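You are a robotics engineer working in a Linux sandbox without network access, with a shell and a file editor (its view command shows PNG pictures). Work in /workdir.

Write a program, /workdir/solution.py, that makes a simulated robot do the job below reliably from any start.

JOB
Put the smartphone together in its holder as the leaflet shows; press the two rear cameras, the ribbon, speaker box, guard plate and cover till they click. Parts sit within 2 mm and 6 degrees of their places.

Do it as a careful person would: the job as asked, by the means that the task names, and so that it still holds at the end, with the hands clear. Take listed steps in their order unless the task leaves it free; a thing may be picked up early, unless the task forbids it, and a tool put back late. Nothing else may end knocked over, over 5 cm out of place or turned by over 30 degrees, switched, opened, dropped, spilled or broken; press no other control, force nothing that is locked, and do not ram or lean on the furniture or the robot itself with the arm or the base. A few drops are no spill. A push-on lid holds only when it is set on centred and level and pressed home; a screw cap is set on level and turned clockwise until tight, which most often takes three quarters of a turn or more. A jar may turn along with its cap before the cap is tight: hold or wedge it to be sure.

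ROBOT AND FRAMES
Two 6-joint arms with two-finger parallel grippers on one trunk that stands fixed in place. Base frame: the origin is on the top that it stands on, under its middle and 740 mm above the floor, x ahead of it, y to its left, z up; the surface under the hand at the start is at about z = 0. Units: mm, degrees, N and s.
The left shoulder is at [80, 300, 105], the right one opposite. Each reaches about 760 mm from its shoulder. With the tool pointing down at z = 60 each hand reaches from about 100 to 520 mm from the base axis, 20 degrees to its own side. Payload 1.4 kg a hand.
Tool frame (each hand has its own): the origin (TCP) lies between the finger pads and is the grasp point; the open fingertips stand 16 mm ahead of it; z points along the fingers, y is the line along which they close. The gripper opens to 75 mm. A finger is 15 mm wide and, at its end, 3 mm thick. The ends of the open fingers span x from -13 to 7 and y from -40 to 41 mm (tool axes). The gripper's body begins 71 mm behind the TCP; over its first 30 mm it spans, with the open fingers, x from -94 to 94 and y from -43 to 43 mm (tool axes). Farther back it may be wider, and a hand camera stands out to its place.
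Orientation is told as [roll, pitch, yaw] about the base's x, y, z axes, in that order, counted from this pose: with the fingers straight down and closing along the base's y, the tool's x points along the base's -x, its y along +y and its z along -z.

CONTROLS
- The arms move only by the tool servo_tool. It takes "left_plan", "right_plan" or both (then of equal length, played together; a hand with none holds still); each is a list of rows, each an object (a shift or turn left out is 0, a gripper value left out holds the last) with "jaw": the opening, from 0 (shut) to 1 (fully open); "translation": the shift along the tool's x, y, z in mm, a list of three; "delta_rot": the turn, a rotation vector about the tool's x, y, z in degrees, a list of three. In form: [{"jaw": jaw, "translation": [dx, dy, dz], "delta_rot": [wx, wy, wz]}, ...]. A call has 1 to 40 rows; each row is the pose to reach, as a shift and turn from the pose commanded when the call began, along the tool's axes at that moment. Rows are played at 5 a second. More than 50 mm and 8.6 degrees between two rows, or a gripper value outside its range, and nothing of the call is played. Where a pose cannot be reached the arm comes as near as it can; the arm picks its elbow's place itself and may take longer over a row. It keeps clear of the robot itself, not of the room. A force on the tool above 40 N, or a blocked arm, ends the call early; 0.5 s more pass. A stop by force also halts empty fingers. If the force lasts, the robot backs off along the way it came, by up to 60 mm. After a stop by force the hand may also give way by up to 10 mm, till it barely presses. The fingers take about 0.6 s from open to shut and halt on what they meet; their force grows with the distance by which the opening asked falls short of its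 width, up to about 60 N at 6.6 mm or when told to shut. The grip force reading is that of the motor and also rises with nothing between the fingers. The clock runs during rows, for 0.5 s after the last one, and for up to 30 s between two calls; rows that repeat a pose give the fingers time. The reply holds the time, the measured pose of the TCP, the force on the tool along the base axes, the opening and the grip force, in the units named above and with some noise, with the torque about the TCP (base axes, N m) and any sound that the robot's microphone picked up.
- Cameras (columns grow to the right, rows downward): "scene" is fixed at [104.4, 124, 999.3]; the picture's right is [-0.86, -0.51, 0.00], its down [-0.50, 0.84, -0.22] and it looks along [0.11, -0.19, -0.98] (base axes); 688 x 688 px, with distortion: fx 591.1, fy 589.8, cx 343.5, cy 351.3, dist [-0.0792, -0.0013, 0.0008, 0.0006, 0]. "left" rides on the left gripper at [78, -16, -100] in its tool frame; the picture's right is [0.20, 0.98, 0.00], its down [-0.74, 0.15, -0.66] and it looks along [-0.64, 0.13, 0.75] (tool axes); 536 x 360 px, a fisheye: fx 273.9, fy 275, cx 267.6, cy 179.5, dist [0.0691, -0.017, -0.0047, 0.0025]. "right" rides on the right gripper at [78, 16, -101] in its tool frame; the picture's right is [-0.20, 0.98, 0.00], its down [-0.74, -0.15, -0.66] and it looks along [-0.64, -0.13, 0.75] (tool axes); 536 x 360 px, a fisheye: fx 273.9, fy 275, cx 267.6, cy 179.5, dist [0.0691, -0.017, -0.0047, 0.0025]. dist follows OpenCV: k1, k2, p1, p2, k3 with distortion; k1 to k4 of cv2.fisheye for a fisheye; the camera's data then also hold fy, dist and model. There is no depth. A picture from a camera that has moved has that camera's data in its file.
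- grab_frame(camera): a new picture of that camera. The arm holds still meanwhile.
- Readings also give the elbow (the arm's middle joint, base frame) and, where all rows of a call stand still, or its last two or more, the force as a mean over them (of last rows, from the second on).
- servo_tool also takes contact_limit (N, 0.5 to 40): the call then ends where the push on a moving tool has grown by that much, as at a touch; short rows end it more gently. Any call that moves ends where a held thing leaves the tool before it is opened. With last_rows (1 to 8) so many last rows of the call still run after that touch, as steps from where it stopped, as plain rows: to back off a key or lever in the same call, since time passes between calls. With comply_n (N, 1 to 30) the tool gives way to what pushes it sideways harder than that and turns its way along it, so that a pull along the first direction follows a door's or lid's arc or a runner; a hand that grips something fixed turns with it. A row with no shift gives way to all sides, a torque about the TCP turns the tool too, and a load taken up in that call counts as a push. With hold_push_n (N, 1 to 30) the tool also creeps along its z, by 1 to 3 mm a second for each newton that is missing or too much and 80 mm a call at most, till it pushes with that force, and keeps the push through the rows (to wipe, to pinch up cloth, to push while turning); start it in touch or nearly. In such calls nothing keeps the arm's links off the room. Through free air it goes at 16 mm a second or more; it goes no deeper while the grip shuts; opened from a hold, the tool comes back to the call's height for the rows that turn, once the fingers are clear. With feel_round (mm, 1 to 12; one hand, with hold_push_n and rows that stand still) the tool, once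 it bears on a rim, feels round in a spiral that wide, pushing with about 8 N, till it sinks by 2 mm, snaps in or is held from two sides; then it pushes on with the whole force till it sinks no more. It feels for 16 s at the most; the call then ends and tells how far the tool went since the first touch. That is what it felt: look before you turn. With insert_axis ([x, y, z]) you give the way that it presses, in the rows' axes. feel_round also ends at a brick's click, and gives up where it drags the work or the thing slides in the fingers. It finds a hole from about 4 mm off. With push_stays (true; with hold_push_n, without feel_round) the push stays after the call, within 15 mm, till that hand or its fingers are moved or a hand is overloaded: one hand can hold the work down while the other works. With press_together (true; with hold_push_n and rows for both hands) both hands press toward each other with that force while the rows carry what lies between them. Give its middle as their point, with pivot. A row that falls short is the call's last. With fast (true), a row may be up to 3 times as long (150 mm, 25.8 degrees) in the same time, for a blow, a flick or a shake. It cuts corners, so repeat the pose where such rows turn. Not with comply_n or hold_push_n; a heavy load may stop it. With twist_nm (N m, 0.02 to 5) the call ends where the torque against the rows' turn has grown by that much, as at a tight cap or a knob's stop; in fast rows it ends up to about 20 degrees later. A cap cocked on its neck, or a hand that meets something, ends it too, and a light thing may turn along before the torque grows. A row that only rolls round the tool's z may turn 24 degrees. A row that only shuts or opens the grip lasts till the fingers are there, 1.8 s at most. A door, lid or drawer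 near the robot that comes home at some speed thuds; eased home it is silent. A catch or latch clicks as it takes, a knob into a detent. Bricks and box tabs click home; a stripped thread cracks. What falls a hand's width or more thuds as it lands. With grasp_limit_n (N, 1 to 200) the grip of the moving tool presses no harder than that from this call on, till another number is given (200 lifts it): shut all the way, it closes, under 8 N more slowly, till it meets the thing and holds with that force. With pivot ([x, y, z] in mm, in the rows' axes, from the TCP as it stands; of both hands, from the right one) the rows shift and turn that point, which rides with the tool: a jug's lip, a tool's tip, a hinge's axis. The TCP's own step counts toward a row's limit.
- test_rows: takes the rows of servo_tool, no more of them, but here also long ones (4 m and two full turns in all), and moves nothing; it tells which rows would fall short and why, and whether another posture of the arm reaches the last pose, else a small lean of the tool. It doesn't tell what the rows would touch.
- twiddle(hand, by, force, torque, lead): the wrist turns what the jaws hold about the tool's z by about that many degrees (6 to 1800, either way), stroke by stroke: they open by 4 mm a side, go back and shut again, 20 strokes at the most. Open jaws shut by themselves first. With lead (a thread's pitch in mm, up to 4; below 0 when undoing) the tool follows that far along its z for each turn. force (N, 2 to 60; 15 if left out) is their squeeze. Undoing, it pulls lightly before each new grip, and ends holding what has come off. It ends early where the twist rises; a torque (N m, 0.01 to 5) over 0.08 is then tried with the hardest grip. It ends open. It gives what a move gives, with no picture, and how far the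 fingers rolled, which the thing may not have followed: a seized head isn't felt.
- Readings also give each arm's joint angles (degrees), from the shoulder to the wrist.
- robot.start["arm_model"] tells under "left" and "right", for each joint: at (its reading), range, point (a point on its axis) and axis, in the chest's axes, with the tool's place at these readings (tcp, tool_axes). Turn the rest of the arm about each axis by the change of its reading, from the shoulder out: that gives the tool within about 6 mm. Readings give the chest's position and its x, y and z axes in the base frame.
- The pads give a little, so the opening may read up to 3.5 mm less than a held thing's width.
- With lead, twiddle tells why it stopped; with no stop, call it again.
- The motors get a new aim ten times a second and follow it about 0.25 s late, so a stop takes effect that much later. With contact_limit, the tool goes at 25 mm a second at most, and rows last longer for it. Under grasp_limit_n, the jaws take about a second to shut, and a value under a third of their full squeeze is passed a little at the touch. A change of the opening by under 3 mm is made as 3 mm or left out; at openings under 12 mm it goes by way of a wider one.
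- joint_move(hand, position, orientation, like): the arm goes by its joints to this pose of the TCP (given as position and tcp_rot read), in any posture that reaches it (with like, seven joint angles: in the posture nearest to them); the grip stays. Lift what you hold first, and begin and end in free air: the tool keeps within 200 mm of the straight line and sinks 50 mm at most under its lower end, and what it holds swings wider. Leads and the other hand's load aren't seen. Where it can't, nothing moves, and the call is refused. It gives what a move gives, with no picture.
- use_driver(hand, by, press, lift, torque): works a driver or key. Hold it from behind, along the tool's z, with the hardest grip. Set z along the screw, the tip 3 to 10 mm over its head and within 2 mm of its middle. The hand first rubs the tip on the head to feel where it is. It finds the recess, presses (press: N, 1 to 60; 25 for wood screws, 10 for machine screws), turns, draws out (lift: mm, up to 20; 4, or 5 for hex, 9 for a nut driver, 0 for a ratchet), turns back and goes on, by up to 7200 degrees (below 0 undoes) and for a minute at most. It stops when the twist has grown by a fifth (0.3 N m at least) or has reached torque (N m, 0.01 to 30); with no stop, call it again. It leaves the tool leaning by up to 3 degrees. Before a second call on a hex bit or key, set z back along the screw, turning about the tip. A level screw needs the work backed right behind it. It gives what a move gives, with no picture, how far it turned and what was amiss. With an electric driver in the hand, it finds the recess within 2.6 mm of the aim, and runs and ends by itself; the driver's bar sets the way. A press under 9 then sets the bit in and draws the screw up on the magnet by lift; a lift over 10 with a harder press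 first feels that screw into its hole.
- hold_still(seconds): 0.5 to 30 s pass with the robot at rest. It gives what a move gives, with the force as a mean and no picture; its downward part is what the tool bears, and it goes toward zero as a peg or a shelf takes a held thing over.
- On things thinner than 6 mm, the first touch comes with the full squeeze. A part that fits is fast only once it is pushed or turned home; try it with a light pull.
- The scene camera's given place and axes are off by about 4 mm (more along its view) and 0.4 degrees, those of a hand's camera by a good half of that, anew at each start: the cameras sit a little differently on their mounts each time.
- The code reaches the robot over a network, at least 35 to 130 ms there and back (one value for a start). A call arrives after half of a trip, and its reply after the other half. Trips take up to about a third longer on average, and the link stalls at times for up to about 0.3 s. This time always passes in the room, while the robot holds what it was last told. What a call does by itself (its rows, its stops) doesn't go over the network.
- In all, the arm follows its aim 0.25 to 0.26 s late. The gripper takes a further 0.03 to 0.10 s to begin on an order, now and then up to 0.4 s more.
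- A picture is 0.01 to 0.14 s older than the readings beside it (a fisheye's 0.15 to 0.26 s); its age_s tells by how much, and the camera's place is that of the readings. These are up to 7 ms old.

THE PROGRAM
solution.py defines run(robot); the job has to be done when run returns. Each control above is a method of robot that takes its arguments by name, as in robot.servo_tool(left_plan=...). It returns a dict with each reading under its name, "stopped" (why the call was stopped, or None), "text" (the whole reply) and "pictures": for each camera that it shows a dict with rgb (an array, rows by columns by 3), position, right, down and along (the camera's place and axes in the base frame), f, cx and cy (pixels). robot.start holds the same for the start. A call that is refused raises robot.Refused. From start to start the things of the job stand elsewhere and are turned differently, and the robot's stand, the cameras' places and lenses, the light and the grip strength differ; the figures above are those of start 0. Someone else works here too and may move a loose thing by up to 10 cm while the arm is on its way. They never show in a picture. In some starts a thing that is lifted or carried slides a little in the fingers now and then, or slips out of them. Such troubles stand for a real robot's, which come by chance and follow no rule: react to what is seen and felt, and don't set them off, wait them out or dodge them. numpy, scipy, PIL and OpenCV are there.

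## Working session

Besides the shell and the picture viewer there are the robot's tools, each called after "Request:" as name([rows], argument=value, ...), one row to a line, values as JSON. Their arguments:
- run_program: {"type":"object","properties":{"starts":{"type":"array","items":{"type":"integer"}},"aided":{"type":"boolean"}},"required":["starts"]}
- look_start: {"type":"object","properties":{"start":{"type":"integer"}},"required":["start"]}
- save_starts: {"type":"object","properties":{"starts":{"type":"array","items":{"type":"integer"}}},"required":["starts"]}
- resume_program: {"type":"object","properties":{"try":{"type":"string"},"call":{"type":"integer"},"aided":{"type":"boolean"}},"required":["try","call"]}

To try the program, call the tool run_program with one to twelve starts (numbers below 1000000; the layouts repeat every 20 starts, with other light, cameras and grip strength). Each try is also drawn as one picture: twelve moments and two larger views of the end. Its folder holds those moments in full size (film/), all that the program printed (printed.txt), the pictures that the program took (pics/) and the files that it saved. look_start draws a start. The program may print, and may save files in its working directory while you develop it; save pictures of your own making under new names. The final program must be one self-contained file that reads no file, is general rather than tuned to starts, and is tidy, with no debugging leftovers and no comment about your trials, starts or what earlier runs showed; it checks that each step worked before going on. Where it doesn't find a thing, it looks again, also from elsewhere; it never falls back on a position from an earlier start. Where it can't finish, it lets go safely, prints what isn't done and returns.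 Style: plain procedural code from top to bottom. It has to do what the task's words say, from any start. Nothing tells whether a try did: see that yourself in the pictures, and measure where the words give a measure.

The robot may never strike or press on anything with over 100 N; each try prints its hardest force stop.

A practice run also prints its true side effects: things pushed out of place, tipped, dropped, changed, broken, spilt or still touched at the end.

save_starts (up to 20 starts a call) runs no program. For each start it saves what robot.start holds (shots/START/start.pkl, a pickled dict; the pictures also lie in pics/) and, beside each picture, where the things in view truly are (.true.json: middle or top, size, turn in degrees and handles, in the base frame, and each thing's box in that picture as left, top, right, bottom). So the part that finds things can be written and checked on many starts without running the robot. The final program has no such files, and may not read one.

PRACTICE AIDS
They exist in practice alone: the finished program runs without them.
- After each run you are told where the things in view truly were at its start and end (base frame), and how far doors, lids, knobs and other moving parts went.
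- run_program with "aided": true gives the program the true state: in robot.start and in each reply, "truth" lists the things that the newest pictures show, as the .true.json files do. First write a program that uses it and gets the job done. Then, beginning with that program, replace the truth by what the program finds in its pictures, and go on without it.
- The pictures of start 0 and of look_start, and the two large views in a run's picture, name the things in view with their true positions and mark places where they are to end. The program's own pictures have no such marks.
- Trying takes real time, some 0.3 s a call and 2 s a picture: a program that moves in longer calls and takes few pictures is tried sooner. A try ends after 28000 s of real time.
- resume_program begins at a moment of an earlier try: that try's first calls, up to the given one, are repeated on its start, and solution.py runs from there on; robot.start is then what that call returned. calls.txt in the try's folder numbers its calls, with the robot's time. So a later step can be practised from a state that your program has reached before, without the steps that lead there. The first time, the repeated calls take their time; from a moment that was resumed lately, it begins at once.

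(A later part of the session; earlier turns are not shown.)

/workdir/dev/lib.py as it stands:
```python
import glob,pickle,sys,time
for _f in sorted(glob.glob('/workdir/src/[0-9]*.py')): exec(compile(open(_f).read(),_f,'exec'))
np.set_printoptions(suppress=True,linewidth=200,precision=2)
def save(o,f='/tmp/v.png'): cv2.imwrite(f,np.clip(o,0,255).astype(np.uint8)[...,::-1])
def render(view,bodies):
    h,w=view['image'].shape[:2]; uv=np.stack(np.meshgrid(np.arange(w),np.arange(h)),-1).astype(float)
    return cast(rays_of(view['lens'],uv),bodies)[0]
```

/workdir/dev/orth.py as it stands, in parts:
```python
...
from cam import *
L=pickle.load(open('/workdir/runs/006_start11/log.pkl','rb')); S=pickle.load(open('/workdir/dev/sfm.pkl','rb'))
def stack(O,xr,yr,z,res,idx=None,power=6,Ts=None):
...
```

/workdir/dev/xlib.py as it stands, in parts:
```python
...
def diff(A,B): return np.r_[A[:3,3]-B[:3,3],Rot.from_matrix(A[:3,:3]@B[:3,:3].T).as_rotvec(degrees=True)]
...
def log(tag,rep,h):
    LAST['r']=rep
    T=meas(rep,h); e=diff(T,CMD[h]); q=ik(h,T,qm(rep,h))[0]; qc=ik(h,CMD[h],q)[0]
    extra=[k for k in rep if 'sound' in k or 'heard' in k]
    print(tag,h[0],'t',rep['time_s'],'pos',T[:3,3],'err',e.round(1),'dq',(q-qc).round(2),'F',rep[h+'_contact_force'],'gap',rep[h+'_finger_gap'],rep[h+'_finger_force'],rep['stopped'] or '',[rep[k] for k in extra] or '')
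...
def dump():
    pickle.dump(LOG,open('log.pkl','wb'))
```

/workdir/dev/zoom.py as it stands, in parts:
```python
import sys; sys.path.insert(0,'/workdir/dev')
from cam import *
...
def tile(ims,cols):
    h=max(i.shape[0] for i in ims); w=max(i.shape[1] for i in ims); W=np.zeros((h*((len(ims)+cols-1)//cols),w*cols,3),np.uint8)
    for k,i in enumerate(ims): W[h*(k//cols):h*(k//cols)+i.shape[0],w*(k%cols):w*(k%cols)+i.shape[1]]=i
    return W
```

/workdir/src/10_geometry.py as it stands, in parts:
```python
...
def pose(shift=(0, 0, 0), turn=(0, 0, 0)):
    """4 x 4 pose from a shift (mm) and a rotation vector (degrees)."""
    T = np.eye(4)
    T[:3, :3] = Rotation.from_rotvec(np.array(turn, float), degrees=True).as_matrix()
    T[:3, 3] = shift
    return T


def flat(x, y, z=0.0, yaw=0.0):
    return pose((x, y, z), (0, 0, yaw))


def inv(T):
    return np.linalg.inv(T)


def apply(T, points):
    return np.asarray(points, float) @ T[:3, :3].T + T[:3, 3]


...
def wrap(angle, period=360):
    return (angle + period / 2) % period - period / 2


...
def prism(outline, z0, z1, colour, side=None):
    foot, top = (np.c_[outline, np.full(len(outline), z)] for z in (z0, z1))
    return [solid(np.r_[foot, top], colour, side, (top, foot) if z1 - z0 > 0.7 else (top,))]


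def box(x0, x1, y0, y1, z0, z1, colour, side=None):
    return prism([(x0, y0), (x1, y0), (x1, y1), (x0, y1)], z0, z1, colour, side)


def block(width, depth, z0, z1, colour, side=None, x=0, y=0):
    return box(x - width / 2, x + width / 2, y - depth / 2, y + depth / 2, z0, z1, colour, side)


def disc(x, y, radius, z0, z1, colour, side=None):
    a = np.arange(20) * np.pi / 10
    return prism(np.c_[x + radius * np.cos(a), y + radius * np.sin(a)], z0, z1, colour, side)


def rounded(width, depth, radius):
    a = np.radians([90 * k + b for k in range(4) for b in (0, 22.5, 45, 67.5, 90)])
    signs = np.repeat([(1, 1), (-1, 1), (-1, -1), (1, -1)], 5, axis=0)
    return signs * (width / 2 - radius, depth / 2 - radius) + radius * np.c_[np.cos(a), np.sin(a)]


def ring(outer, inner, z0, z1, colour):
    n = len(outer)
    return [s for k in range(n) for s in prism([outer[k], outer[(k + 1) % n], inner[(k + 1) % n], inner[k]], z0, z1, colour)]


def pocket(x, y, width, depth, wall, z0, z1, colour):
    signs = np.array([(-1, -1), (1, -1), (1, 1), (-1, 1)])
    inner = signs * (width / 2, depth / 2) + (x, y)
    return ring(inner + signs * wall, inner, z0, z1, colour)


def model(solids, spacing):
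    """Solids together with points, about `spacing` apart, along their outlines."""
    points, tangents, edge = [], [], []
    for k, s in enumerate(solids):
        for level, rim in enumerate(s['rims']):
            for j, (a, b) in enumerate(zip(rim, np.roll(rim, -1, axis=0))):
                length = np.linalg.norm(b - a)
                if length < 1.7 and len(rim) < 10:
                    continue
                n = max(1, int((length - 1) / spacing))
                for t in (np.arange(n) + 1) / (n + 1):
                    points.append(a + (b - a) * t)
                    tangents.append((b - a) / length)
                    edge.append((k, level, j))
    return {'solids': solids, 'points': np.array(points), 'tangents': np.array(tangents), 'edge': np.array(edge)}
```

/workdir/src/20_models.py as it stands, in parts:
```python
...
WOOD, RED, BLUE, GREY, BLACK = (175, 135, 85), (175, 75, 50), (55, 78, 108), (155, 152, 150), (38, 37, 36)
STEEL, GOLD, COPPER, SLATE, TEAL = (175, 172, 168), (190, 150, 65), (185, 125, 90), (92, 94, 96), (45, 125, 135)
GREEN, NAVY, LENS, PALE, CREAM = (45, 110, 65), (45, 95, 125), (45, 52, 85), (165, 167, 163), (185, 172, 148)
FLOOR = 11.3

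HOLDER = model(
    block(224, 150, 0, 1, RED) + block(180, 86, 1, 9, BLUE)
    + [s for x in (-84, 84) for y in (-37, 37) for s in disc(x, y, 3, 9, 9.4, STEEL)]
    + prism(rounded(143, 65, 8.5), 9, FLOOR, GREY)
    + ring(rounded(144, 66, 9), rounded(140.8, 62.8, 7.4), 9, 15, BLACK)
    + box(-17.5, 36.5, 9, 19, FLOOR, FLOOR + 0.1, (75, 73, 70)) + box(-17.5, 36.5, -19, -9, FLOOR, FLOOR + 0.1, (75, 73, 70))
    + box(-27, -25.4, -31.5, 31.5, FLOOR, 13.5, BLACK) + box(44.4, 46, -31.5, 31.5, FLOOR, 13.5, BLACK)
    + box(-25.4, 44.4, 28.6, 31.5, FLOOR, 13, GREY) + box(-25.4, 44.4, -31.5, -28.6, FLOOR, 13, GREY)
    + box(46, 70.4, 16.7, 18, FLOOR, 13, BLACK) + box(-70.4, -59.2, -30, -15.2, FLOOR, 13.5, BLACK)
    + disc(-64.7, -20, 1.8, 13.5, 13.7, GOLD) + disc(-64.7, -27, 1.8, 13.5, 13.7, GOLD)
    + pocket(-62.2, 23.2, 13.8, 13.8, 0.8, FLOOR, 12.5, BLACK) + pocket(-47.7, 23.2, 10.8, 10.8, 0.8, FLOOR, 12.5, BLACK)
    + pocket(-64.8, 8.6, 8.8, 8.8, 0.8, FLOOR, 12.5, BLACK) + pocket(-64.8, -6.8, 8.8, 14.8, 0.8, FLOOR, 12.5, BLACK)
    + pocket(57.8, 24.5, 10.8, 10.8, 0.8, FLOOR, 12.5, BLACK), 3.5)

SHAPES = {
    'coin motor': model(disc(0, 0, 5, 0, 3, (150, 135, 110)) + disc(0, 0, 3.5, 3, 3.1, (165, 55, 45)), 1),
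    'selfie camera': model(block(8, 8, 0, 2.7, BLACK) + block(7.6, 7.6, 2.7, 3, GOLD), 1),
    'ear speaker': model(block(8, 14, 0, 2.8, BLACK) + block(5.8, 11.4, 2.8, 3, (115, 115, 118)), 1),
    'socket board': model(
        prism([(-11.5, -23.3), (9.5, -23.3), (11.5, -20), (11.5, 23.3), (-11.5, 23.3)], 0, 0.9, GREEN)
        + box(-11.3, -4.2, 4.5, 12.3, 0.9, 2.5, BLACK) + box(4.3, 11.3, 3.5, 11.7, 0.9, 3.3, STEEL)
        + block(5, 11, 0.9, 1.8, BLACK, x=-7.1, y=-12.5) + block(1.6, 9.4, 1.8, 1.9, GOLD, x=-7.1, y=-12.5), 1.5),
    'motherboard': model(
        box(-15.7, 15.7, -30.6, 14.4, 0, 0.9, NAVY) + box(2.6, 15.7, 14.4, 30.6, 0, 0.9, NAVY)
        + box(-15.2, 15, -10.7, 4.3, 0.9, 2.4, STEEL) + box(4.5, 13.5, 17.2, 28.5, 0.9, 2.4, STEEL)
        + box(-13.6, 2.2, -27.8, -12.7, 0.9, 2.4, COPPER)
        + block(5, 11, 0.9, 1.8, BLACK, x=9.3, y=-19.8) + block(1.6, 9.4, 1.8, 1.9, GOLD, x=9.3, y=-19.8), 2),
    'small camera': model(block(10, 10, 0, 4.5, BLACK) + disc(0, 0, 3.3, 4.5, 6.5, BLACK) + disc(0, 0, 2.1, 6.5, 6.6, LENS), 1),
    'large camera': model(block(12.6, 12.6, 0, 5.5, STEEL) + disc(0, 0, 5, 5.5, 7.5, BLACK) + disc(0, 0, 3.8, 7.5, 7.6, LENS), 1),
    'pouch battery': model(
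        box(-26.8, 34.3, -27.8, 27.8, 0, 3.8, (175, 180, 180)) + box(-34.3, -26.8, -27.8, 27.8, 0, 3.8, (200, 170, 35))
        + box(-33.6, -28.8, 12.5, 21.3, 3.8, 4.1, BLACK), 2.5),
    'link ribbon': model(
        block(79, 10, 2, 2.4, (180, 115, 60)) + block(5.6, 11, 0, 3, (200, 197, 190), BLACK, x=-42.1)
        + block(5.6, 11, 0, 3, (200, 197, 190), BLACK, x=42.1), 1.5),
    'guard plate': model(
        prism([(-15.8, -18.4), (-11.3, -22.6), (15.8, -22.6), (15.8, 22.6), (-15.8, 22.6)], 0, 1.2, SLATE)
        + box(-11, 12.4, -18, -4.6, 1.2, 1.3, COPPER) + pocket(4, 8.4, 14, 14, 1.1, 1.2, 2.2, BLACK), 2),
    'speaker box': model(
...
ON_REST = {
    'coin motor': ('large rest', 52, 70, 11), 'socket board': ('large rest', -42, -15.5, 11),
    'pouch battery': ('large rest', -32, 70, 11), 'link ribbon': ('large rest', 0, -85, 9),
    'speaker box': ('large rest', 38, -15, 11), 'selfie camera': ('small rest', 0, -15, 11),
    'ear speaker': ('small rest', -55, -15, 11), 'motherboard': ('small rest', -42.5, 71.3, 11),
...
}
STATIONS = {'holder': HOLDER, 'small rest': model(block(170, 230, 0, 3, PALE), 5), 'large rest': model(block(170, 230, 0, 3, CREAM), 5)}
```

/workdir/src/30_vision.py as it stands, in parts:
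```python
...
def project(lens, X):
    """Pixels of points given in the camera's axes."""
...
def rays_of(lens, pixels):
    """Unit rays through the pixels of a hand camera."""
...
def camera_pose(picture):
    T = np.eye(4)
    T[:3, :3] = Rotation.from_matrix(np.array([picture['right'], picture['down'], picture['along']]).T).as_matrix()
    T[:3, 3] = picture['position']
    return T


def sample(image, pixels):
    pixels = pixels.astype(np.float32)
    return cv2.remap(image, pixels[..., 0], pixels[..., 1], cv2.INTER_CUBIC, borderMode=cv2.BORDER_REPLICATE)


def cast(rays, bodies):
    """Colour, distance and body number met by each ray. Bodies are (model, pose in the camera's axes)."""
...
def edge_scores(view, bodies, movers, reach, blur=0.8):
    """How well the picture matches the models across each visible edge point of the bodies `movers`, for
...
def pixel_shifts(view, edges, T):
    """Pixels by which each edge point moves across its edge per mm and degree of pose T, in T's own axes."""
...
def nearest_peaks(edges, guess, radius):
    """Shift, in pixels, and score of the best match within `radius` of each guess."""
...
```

```bash
cd /workdir; python3 - <<'E'
s=open('src/20_models.py').read()
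s=s[:s.index('FLOOR =')]+'''FLOOR = 11.3

HOLDER = model(
    block(224.0, 150.0, 0, 0.8, RED) + block(180.0, 86.0, 1, 9.0, BLUE)
    + [s for x in (-1, 1) for y in (-1, 1) for s in disc(84.0 * x, 37.0 * y, 3.0, 9, 9.4, STEEL)]
    + prism(rounded(143, 65, 9), 9, FLOOR, GREY)
    + ring(rounded(144, 66, 9.0), rounded(140.8, 62.8, 7.4), 9, 15, BLACK)
    + [s for y in (-1, 1) for s in block(54.0, 10.0, 11, FLOOR + 1 / 10, TAPE, x=9.5, y=14.0 * y)]
    + box(-27.0, -25.4, -32, 32, 11, 13.5, BLACK) + box(44.4, 46.0, -32, 32, 11, 13.5, BLACK)
    + box(-26, 45, 28.6, 32, 11, 13.0, GREY) + box(-26, 45, -32, -28.6, 11, 13.0, GREY)
    + box(45, 71, 16.7, 18.0, 11, 13.0, BLACK) + box(-71, -59.2, -29, -15.2, 11, 13.5, BLACK)
    + [s for y in (-20.0, -27.0) for s in disc(-64.7, y, 1.8, 13, 13.7, GOLD)]
    + pocket(-62.2, 23.2, 13.8, 13.8, 0.8, 11, 12.5, BLACK) + pocket(-47.7, 23.2, 10.8, 10.8, 0.8, 11, 12.5, BLACK)
    + pocket(-64.8, 8.6, 8.8, 8.8, 0.8, 11, 12.5, BLACK) + pocket(-64.8, -6.8, 8.8, 14.8, 0.8, 11, 12.5, BLACK)
    + pocket(57.8, 24.5, 10.8, 10.8, 0.8, 11, 12.5, BLACK), 3)

SHAPES = {
    'coin motor': model(disc(0, 0, 5.0, 0, 3.0, (150, 135, 110)) + disc(0, 0, 3.5, 2, 3.1, (165, 55, 45)), 1),
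    'selfie camera': model(block(8.0, 8.0, 0, 2.7, BLACK) + block(7.6, 7.6, 2, 3.0, GOLD), 1),
    'ear speaker': model(block(8.0, 14.0, 0, 2.8, BLACK) + block(5.8, 11.4, 2, 3.0, (115, 115, 118)), 1),
    'socket board': model(
        prism(clipped(23.0, 46.6, 2.6, 1), 0, 0.9, GREEN)
        + box(-11.3, -4.2, 4.5, 12.3, 0, 2.5, BLACK) + box(4.3, 11.3, 3.5, 11.7, 0, 3.3, STEEL)
        + block(5.0, 11.0, 0, 1.8, BLACK, x=-7.1, y=-12.5) + block(1.6, 9.4, 1, 1.9, GOLD, x=-7.1, y=-12.5), 2),
    'motherboard': model(
        block(31.4, 45.0, 0, 0.9, NAVY, y=-8.1) + box(2.6, 15.7, 14, 30.6, 0, 0.9, NAVY)
        + box(-15.2, 15.0, -10.7, 4.3, 0, 2.4, STEEL) + box(4.5, 13.5, 17.2, 28.5, 0, 2.4, STEEL)
        + box(-13.6, 2.2, -27.8, -12.7, 0, 2.4, COPPER)
        + block(5.0, 11.0, 0, 1.8, BLACK, x=9.3, y=-19.8) + block(1.6, 9.4, 1, 1.9, GOLD, x=9.3, y=-19.8), 2),
    'small camera': model(block(10.0, 10.0, 0, 4.5, BLACK) + disc(0, 0, 3.3, 4, 6.5, BLACK) + disc(0, 0, 2.1, 6, 6.6, LENS), 1),
    'large camera': model(block(12.6, 12.6, 0, 5.5, STEEL) + disc(0, 0, 5.0, 5, 7.5, BLACK) + disc(0, 0, 3.8, 7, 7.6, LENS), 1),
    'pouch battery': model(
        block(68.6, 55.6, 0, 3.8, (175, 180, 180)) + box(-34.4, -26.8, -27.9, 27.9, 0, 3.9, (200, 170, 35))
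        + box(-33.6, -28.8, 12.5, 21.3, 3, 4.1, BLACK), 3),
    'link ribbon': model(
        block(80, 10.0, 2, 2.4, (180, 115, 60)) + [s for x in (-1, 1) for s in block(5.6, 11.0, 0, 3.0, (200, 197, 190), BLACK, x=42.1 * x)], 2),
    'guard plate': model(
        prism(clipped(31.6, 45.2, 4.4, 0), 0, 1.2, SLATE)
        + box(-11.0, 12.4, -18.0, -4.6, 1, 1.3, COPPER) + pocket(4.0, 8.4, 14.0, 14.0, 1.1, 1, 2.2, BLACK), 2),
    'speaker box': model(
        prism(clipped(23.0, 42.6, 4.2, 2), 0, 2.0, (48, 47, 45))
        + box(-6.6, 7.6, 1.8, 16.9, 1, 2.2, STEEL) + [s for x in (-1, 1) for s in disc(7.0 * x, -16.8, 1.9, 1, 2.2, GOLD)], 2),
    'finger reader': model(disc(0, 0, 6.4, 0, 2.4, (140, 138, 132)) + disc(0, 0, 5.9, 2, 2.6, (205, 203, 192)), 1),
}
ON_REST = {
    'coin motor': ('large rest', 52.0, 70.0, 11), 'socket board': ('large rest', -42.0, -15.5, 11),
    'pouch battery': ('large rest', -32.0, 70.0, 11), 'link ribbon': ('large rest', 0.0, -85.0, 9),
    'speaker box': ('large rest', 38.0, -15.0, 11), 'selfie camera': ('small rest', 0.0, -15.0, 11),
    'ear speaker': ('small rest', -55.0, -15.0, 11), 'motherboard': ('small rest', -42.5, 71.3, 11),
    'small camera': ('small rest', 35.0, -80.0, 11), 'large camera': ('small rest', -40.0, -80.0, 11),
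    'guard plate': ('small rest', 38.0, 68.0, 11), 'finger reader': ('small rest', 55.0, -15.0, 11),
}
STATIONS = {'holder': HOLDER, 'small rest': model(block(170, 230, 0, 3.0, PALE), 5), 'large rest': model(block(170, 230, 0, 3.0, CREAM), 5)}


'''
s=s.replace("GREEN, NAVY","TAPE = (75, 73, 70)\nGREEN, NAVY",1)
open('src/20_models.py','w').write(s)
s=open('src/10_geometry.py').read()
s=s.replace('def ring(','''def clipped(width, depth, cut, corner):
    """A rectangle with one corner (0 to 3, counter-clockwise from -x, -y) cut off."""
    points = np.roll([(-1, -1), (1, -1), (1, 1), (-1, 1)], -corner, axis=0) * (width / 2, depth / 2)
    ends = [points[0] + cut * np.sign(points[k] - points[0]) for k in (3, 1)]
    return np.r_[ends, points[1:]]


def ring(''',1)
s=s.replace("edge.append((k, level, j))","edge.append((k, level, j, t))")
open('src/10_geometry.py','w').write(s)
E
cat > dev/ba.py <<'E'
"""Bundle adjustment of the float literals of the model source. views: dict(view, C, run, bodies=[(name, parent, T or None)])"""
import sys; sys.path.insert(0,'/workdir/dev')
from lib import *
import lib, ast
from scipy import sparse
from scipy.sparse.linalg import spsolve
def literals(src):
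    out=[]
    for n in ast.walk(ast.parse(src)):
        if isinstance(n,ast.Constant) and isinstance(n.value,float): out.append((n.lineno-1,n.col_offset,n.end_col_offset,n.value))
    return sorted(out)
def subst(src,lits,vals,fmt=repr):
    lines=src.split('\n')
    for (l,a,b,_),v in reversed(list(zip(lits,vals))): lines[l]=lines[l][:a]+fmt(float(v))+lines[l][b:]
    return '\n'.join(lines)
def build(src,light=False):
    ns={}; exec(open('/workdir/src/10_geometry.py').read(),ns)
    if light:
        ns['solid']=lambda c,col,side=None,rims=(): dict(rims=rims if len(rims)!=1 else (rims[0],np.array(c)[:len(rims[0])])); ns['model']=lambda s,sp: dict(solids=s)
    exec(src,ns); return ns
def models(ns): return {**ns['STATIONS'],**ns['SHAPES']}
def pts(ns,name,edge,rest=True):
    S=models(ns)[name]['solids']; out=[]
    for k,lv,j,t in edge:
        r=S[int(k)]['rims'][int(lv)]; j=int(j); out.append(r[j]+(r[(j+1)%len(r)]-r[j])*t)
    return np.array(out)
def adjust(views,poses,src,iters=3,sigma=0.7,free=lambda line:True):
    """poses: key -> [name, T, dof spread(6), parent key or None]; a view lists keys. A part with parent sits at ON_REST."""
    lits=literals(src); v0=np.array([l[3] for l in lits]); v=v0.copy(); n=len(v); keys=list(poses); lines=src.split('\n')
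    sg=np.array([sigma if free(lines[l[0]]) else 1e-4 for l in lits])
    for it in range(iters):
        ns=build(subst(src,lits,v)); M=models(ns); base=build(subst(src,lits,v),True)
        def allp(q,m): 
            P=pts(q,m,M[m]['edge']); return P,(P+q['ON_REST'][m][1:] if m in q['ON_REST'] else P)
        used={p[0] for p in poses.values()}
        P0={m:allp(base,m) for m in used}; D={m:np.zeros((2,n)+P0[m][0].shape) for m in used}
        for a in range(n):
            if sg[a]<1e-3: continue
            w=v.copy(); w[a]+=0.01; q=build(subst(src,lits,w),True)
            for m in used: D[m][:,a]=(np.array(allp(q,m))-np.array(P0[m]))/0.01
        rows=[];rhs=[];W=[]; N=n+6*len(views)+6*len(keys); shares=[]
        def world(k):
            name,T,_,par=poses[k]; return T if par is None else poses[par][1]@flat(*ns['ON_REST'][name][1:])
        for i,vw in enumerate(views):
            b=[(M[poses[k][0]],inv(vw['C'])@world(k)) for k in vw['keys']]
            e=edge_scores(vw['view'],b,range(len(b)),3.5)
            if e is None: continue
            sh,sc=nearest_peaks(e,np.zeros(len(e['X'])),2.5 if it==0 else 1.5); shares.append(np.mean((sc>.6)&(abs(sh)<.5)))
            G=pixel_shifts(vw['view'],e,np.eye(4)); A=np.zeros((len(sh),N)); A[:,n+6*i:n+6*i+6]=-G
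            for bi,k in enumerate(vw['keys']):
                m=e['source'][:,0]==bi
                if not m.any(): continue
                name,_,_,par=poses[k]
                A[m,:n]=np.einsum('pc,apc->pa',G[m,:3]@b[bi][1][:3,:3],D[name][int(par is not None)][:,e['source'][m,1]])
                kk=par or k; c=n+6*len(views)+6*keys.index(kk)
                A[m,c:c+6]=pixel_shifts(vw['view'],e,inv(vw['C'])@poses[kk][1])[m]
            rows.append(sparse.csr_matrix(A)); rhs.append(sh); W.append(sc**3)
        A=sparse.vstack(rows); r=np.concatenate(rhs); W=np.concatenate(W); x=np.zeros(N)
        pr=np.r_[sg,np.tile([10,10,10,5,5,5],len(views)),np.concatenate([np.maximum(poses[k][2],1e-4) for k in keys])]**-2.
        for _ in range(6):
            w=W/(1+((r-A@x)/0.35)**2)/0.5**2
            H=(A.T@sparse.diags(w)@A).toarray()+np.diag(pr); x=np.linalg.solve(H,A.T@(w*r)-pr*np.r_[v-v0,np.zeros(N-n)])
        print('iter',it,'share',np.mean(shares).round(2),'mad',np.median(abs(r-A@x)[W>.2]).round(3),len(r))
        v=v+x[:n]
        for i,vw in enumerate(views): d=x[n+6*i:n+6*i+6]; vw['C']=vw['C']@pose(d[:3],d[3:])
        for i,k in enumerate(keys):
            d=x[n+6*len(views)+6*i:][:6]
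            if poses[k][3] is None: poses[k][1]=poses[k][1]@pose(d[:3],d[3:])
    sd=np.sqrt(np.diag(np.linalg.inv(H)))[:n]
    return subst(src,lits,v,lambda x:f'{x:.2f}'),v,sd
E
cat > /tmp/a.py <<'E'
import sys; sys.path.insert(0,'/workdir/dev')
from ba import *
L=pickle.load(open('runs/006_start11/log.pkl','rb')); S=pickle.load(open('dev/sfm.pkl','rb'))
pl=[5,5,0,0,0,2]
poses={'holder':['holder',flat(293,-40,0,-90),[0]*6,None],'small rest':['small rest',flat(308,221,0,-88),pl,None],'large rest':['large rest',flat(347,-301,0,-107),pl,None]}
for n,r in ON_REST.items(): poses[n]=[n,None,[0]*6,r[0]]
M={**STATIONS,**SHAPES}; views=[]
for l in L:
    if l['tag']=='leaflet': continue
    view=dict(lens=l['pic'],image=l['pic']['rgb'].astype(np.float32),free=S['masks'][l['cam']]); C=camera_pose(l['pic'])
    st={'holder':'holder','small':'small rest','large':'large rest'}[l['tag']]
    keys=[st]+[n for n in ON_REST if ON_REST[n][0]==st]
    b=[(M[k],inv(C)@(poses[k][1] if k==st else poses[st][1]@flat(*ON_REST[k][1:]))) for k in keys]
    b,sh=fit(view,b,range(len(b)),[8,8,5,2,2,2],reach=25,pivot=inv(C)@flat(*(C@[0,0,140,1])[:3]))
    if sh>0.4: views.append(dict(view=view,C=poses[st][1]@inv(b[0][1]),keys=keys))
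    else: print('bad',l['tag'],sh)
src,v,sd=adjust(views,poses,open('src/20_models.py').read(),4)
print(src[src.index('FLOOR'):]); open('/tmp/fitted.py','w').write(src); pickle.dump((views,poses),open('/tmp/ba.pkl','wb'))
E
time python3 /tmp/a.py
```

```text
iter 0 share 0.65 mad 0.135 41113
iter 1 share 0.8 mad 0.125 41361
iter 2 share 0.83 mad 0.125 41877
iter 3 share 0.83 mad 0.125 41080
FLOOR = 10.75

HOLDER = model(
    block(219.70, 149.77, 0, 1.32, RED) + block(183.20, 89.39, 1, 8.15, BLUE)
    + [s for x in (-1, 1) for y in (-1, 1) for s in disc(84.88 * x, 37.98 * y, 3.01, 9, 9.62, STEEL)]
    + prism(rounded(143, 65, 9), 9, FLOOR, GREY)
    + ring(rounded(144, 66, 8.05), rounded(140.14, 62.11, 6.37), 9, 15, BLACK)
    + [s for y in (-1, 1) for s in block(54.99, 9.97, 11, FLOOR + 1 / 10, TAPE, x=9.44, y=13.98 * y)]
    + box(-26.96, -25.76, -32, 32, 11, 13.54, BLACK) + box(44.45, 45.68, -32, 32, 11, 13.47, BLACK)
    + box(-26, 45, 28.60, 32, 11, 13.40, GREY) + box(-26, 45, -32, -28.64, 11, 13.91, GREY)
    + box(45, 71, 16.55, 17.81, 11, 12.89, BLACK) + box(-71, -59.61, -29, -14.61, 11, 13.20, BLACK)
    + [s for y in (-20.06, -27.06) for s in disc(-65.06, y, 1.79, 13, 14.34, GOLD)]
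    + pocket(-62.33, 22.96, 13.70, 13.94, 0.49, 11, 12.25, BLACK) + pocket(-47.60, 23.16, 10.93, 11.05, 0.73, 11, 12.23, BLACK)
    + pocket(-64.83, 8.47, 8.85, 9.11, 0.64, 11, 12.16, BLACK) + pocket(-64.82, -6.90, 8.93, 15.00, 0.55, 11, 12.14, BLACK)
    + pocket(57.96, 24.37, 11.15, 10.64, 0.61, 11, 12.17, BLACK), 3)

SHAPES = {
    'coin motor': model(disc(0, 0, 4.97, 0, 2.34, (150, 135, 110)) + disc(0, 0, 4.55, 2, 2.39, (165, 55, 45)), 1),
    'selfie camera': model(block(8.06, 8.00, 0, 2.15, BLACK) + block(7.85, 7.91, 2, 2.53, GOLD), 1),
    'ear speaker': model(block(7.80, 13.72, 0, 2.23, BLACK) + block(6.24, 11.59, 2, 2.78, (115, 115, 118)), 1),
    'socket board': model(
        prism(clipped(23.64, 47.08, 3.13, 1), 0, 0.37, GREEN)
        + box(-11.33, -4.01, 4.36, 12.51, 0, 2.17, BLACK) + box(4.46, 12.32, 3.06, 11.36, 0, 2.60, STEEL)
        + block(4.46, 10.28, 0, 1.68, BLACK, x=-7.10, y=-13.00) + block(1.24, 9.40, 1, 1.81, GOLD, x=-7.08, y=-12.50), 2),
    'motherboard': model(
        block(31.76, 46.01, 0, 0.24, NAVY, y=-7.74) + box(2.73, 15.77, 14, 30.94, 0, 0.16, NAVY)
        + box(-15.35, 15.47, -10.85, 4.25, 0, 2.22, STEEL) + box(4.75, 13.91, 17.13, 28.44, 0, 2.05, STEEL)
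        + box(-13.90, 2.19, -28.04, -12.52, 0, 2.18, COPPER)
        + block(4.31, 10.50, 0, 1.79, BLACK, x=9.31, y=-20.14) + block(1.32, 9.40, 1, 1.83, GOLD, x=9.30, y=-19.80), 2),
    'small camera': model(block(9.94, 9.88, 0, 4.77, BLACK) + disc(0, 0, 2.68, 4, 6.81, BLACK) + disc(0, 0, 2.20, 6, 7.47, LENS), 1),
    'large camera': model(block(13.23, 13.18, 0, 6.26, STEEL) + disc(0, 0, 5.08, 5, 6.96, BLACK) + disc(0, 0, 4.22, 7, 7.20, LENS), 1),
    'pouch battery': model(
        block(68.66, 55.76, 0, 3.63, (175, 180, 180)) + box(-34.40, -26.80, -27.90, 27.90, 0, 3.90, (200, 170, 35))
        + box(-33.78, -28.92, 12.71, 21.19, 3, 4.14, BLACK), 3),
    'link ribbon': model(
        block(80, 10.12, 2, 1.56, (180, 115, 60)) + [s for x in (-1, 1) for s in block(5.85, 11.36, 0, 1.88, (200, 197, 190), BLACK, x=42.68 * x)], 2),
    'guard plate': model(
        prism(clipped(31.92, 45.83, 4.36, 0), 0, 0.72, SLATE)
        + box(-11.11, 12.14, -18.18, -4.95, 1, 1.26, COPPER) + pocket(4.03, 8.00, 14.27, 14.24, 0.78, 1, 2.25, BLACK), 2),
    'speaker box': model(
        prism(clipped(23.54, 42.82, 4.50, 2), 0, 1.42, (48, 47, 45))
        + box(-6.64, 7.55, 1.88, 17.07, 1, 2.07, STEEL) + [s for x in (-1, 1) for s in disc(7.03 * x, -17.10, 1.57, 1, 2.08, GOLD)], 2),
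    'finger reader': model(disc(0, 0, 6.14, 0, 2.05, (140, 138, 132)) + disc(0, 0, 5.77, 2, 2.34, (205, 203, 192)), 1),
}
ON_REST = {
    'coin motor': ('large rest', 52.30, 70.40, 11), 'socket board': ('large rest', -42.11, -15.30, 11),
    'pouch battery': ('large rest', -31.89, 70.13, 11), 'link ribbon': ('large rest', 0.02, -85.15, 9),
    'speaker box': ('large rest', 38.28, -14.87, 11), 'selfie camera': ('small rest', 0.14, -14.94, 11),
    'ear speaker': ('small rest', -55.15, -14.89, 11), 'motherboard': ('small rest', -42.34, 71.28, 11),
    'small camera': ('small rest', 35.26, -80.12, 11), 'large camera': ('small rest', -40.00, -80.19, 11),
    'guard plate': ('small rest', 38.20, 68.40, 11), 'finger reader': ('small rest', 55.28, -15.03, 11),
}
STATIONS = {'holder': HOLDER, 'small rest': model(block(170, 230, 0, 3.06, PALE), 5), 'large rest': model(block(170, 230, 0, 2.96, CREAM), 5)}



real	0m37.367s
user	0m47.005s
sys	0m1.001s
```

```bash
cd /workdir; cat >> dev/lib.py <<'E'
def zoom_pixels(view,P,half,n=300,up=None):
    """pixels of a virtual pinhole zoom on camera-frame point P"""
    z=np.array(P,float); z=z/np.linalg.norm(z); up=np.array([0,1,0.]) if up is None else up; x=np.cross(z,up); x/=np.linalg.norm(x); y=np.cross(z,x)
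    hw,hh=(half,half) if np.isscalar(half) else half
    u,v=np.meshgrid(np.linspace(-hw,hw,int(n*hw/hh)),np.linspace(-hh,hh,n))
    return project(view['lens'],np.array(P)+u[...,None]*x+v[...,None]*y)
def gam(o,gain=1.2): return np.clip(255*(np.maximum(o,0)*gain/255.)**0.75,0,255).astype(np.uint8)
def pair(view,bodies,P,half,n=300,up=None):
    uv=zoom_pixels(view,P,half,n,up); return gam(sample(view['image'],uv)),gam(cast(rays_of(view['lens'],uv),bodies)[0])
def overlay(view,bodies,P,half,n=300,up=None,gain=1.2):
    uv=zoom_pixels(view,P,half,n,up); a=gam(sample(view['image'],uv),gain); c=cast(rays_of(view['lens'],uv),bodies)[0]
    e=(abs(np.diff(c,axis=0,append=c[-1:])).sum(2)+abs(np.diff(c,axis=1,append=c[:,-1:])).sum(2))>12
    a[e]=(a[e]*0.4+np.array([0,255,0])*0.6); return a
def tile(ims,cols):
    h=max(i.shape[0] for i in ims); w=max(i.shape[1] for i in ims); W=np.zeros((h*((len(ims)+cols-1)//cols),w*cols,3),np.uint8)
    for k,i in enumerate(ims): W[h*(k//cols):h*(k//cols)+i.shape[0],w*(k%cols):w*(k%cols)+i.shape[1]]=i
    return W
E
cat > /tmp/a.py <<'E'
import sys; sys.path.insert(0,'/workdir/dev')
from ba import *
views,poses=pickle.load(open('/tmp/ba.pkl','rb')); ns=build(open('/tmp/fitted.py').read()); M=models(ns)
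def world(k):
    name,T,_,par=poses[k]; return T if par is None else poses[par][1]@flat(*ns['ON_REST'][name][1:])
def show(key,p,half,el,az=None):
    P=apply(world(key),p); b=[]
    for i,v in enumerate(views):
        if key not in v['keys']: continue
        d=v['C'][:3,3]-P; r=np.linalg.norm(d); uv=project(v['view']['lens'],apply(inv(v['C']),P+np.array([[1,1,0],[1,-1,0],[-1,1,0],[-1,-1,0]])*half*.6)).astype(int)
        if (uv<0).any() or (uv>=[536,360]).any() or not v['view']['free'][uv[:,1],uv[:,0]].all(): continue
        b.append((r+3*abs(np.degrees(np.arcsin(d[2]/r))-el)+(0 if az is None else 2*abs(wrap(np.degrees(np.arctan2(d[1],d[0]))-az))),i))
    v=views[min(b)[1]]; Ci=inv(v['C'])
    return np.r_[pair(v['view'],[(M[k],Ci@world(k)) for k in v['keys']],apply(Ci,P),half,300,Ci[:3,2])]
ims=[show('holder',p,h,el,az) for p,h,el,az in (((-65,-30,10),25,45,180),((-65,25,10),25,45,-90),((65,25,10),25,45,180),((70,-30,10),25,45,-90),((-70,-25,10),25,45,90),((-60,15,10),20,70,None))]
ims+=[show(k,p,h,el) for k,p,h,el in (('coin motor',(0,0,0),10,55),('large camera',(0,0,2),12,45),('small camera',(0,0,2),10,45),('link ribbon',(-40,0,0),12,35),('pouch battery',(-30,-20,0),16,45),('finger reader',(0,0,0),10,45))]
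save(tile(ims,6))
E
python3 /tmp/a.py
```

```text
(no output)
```

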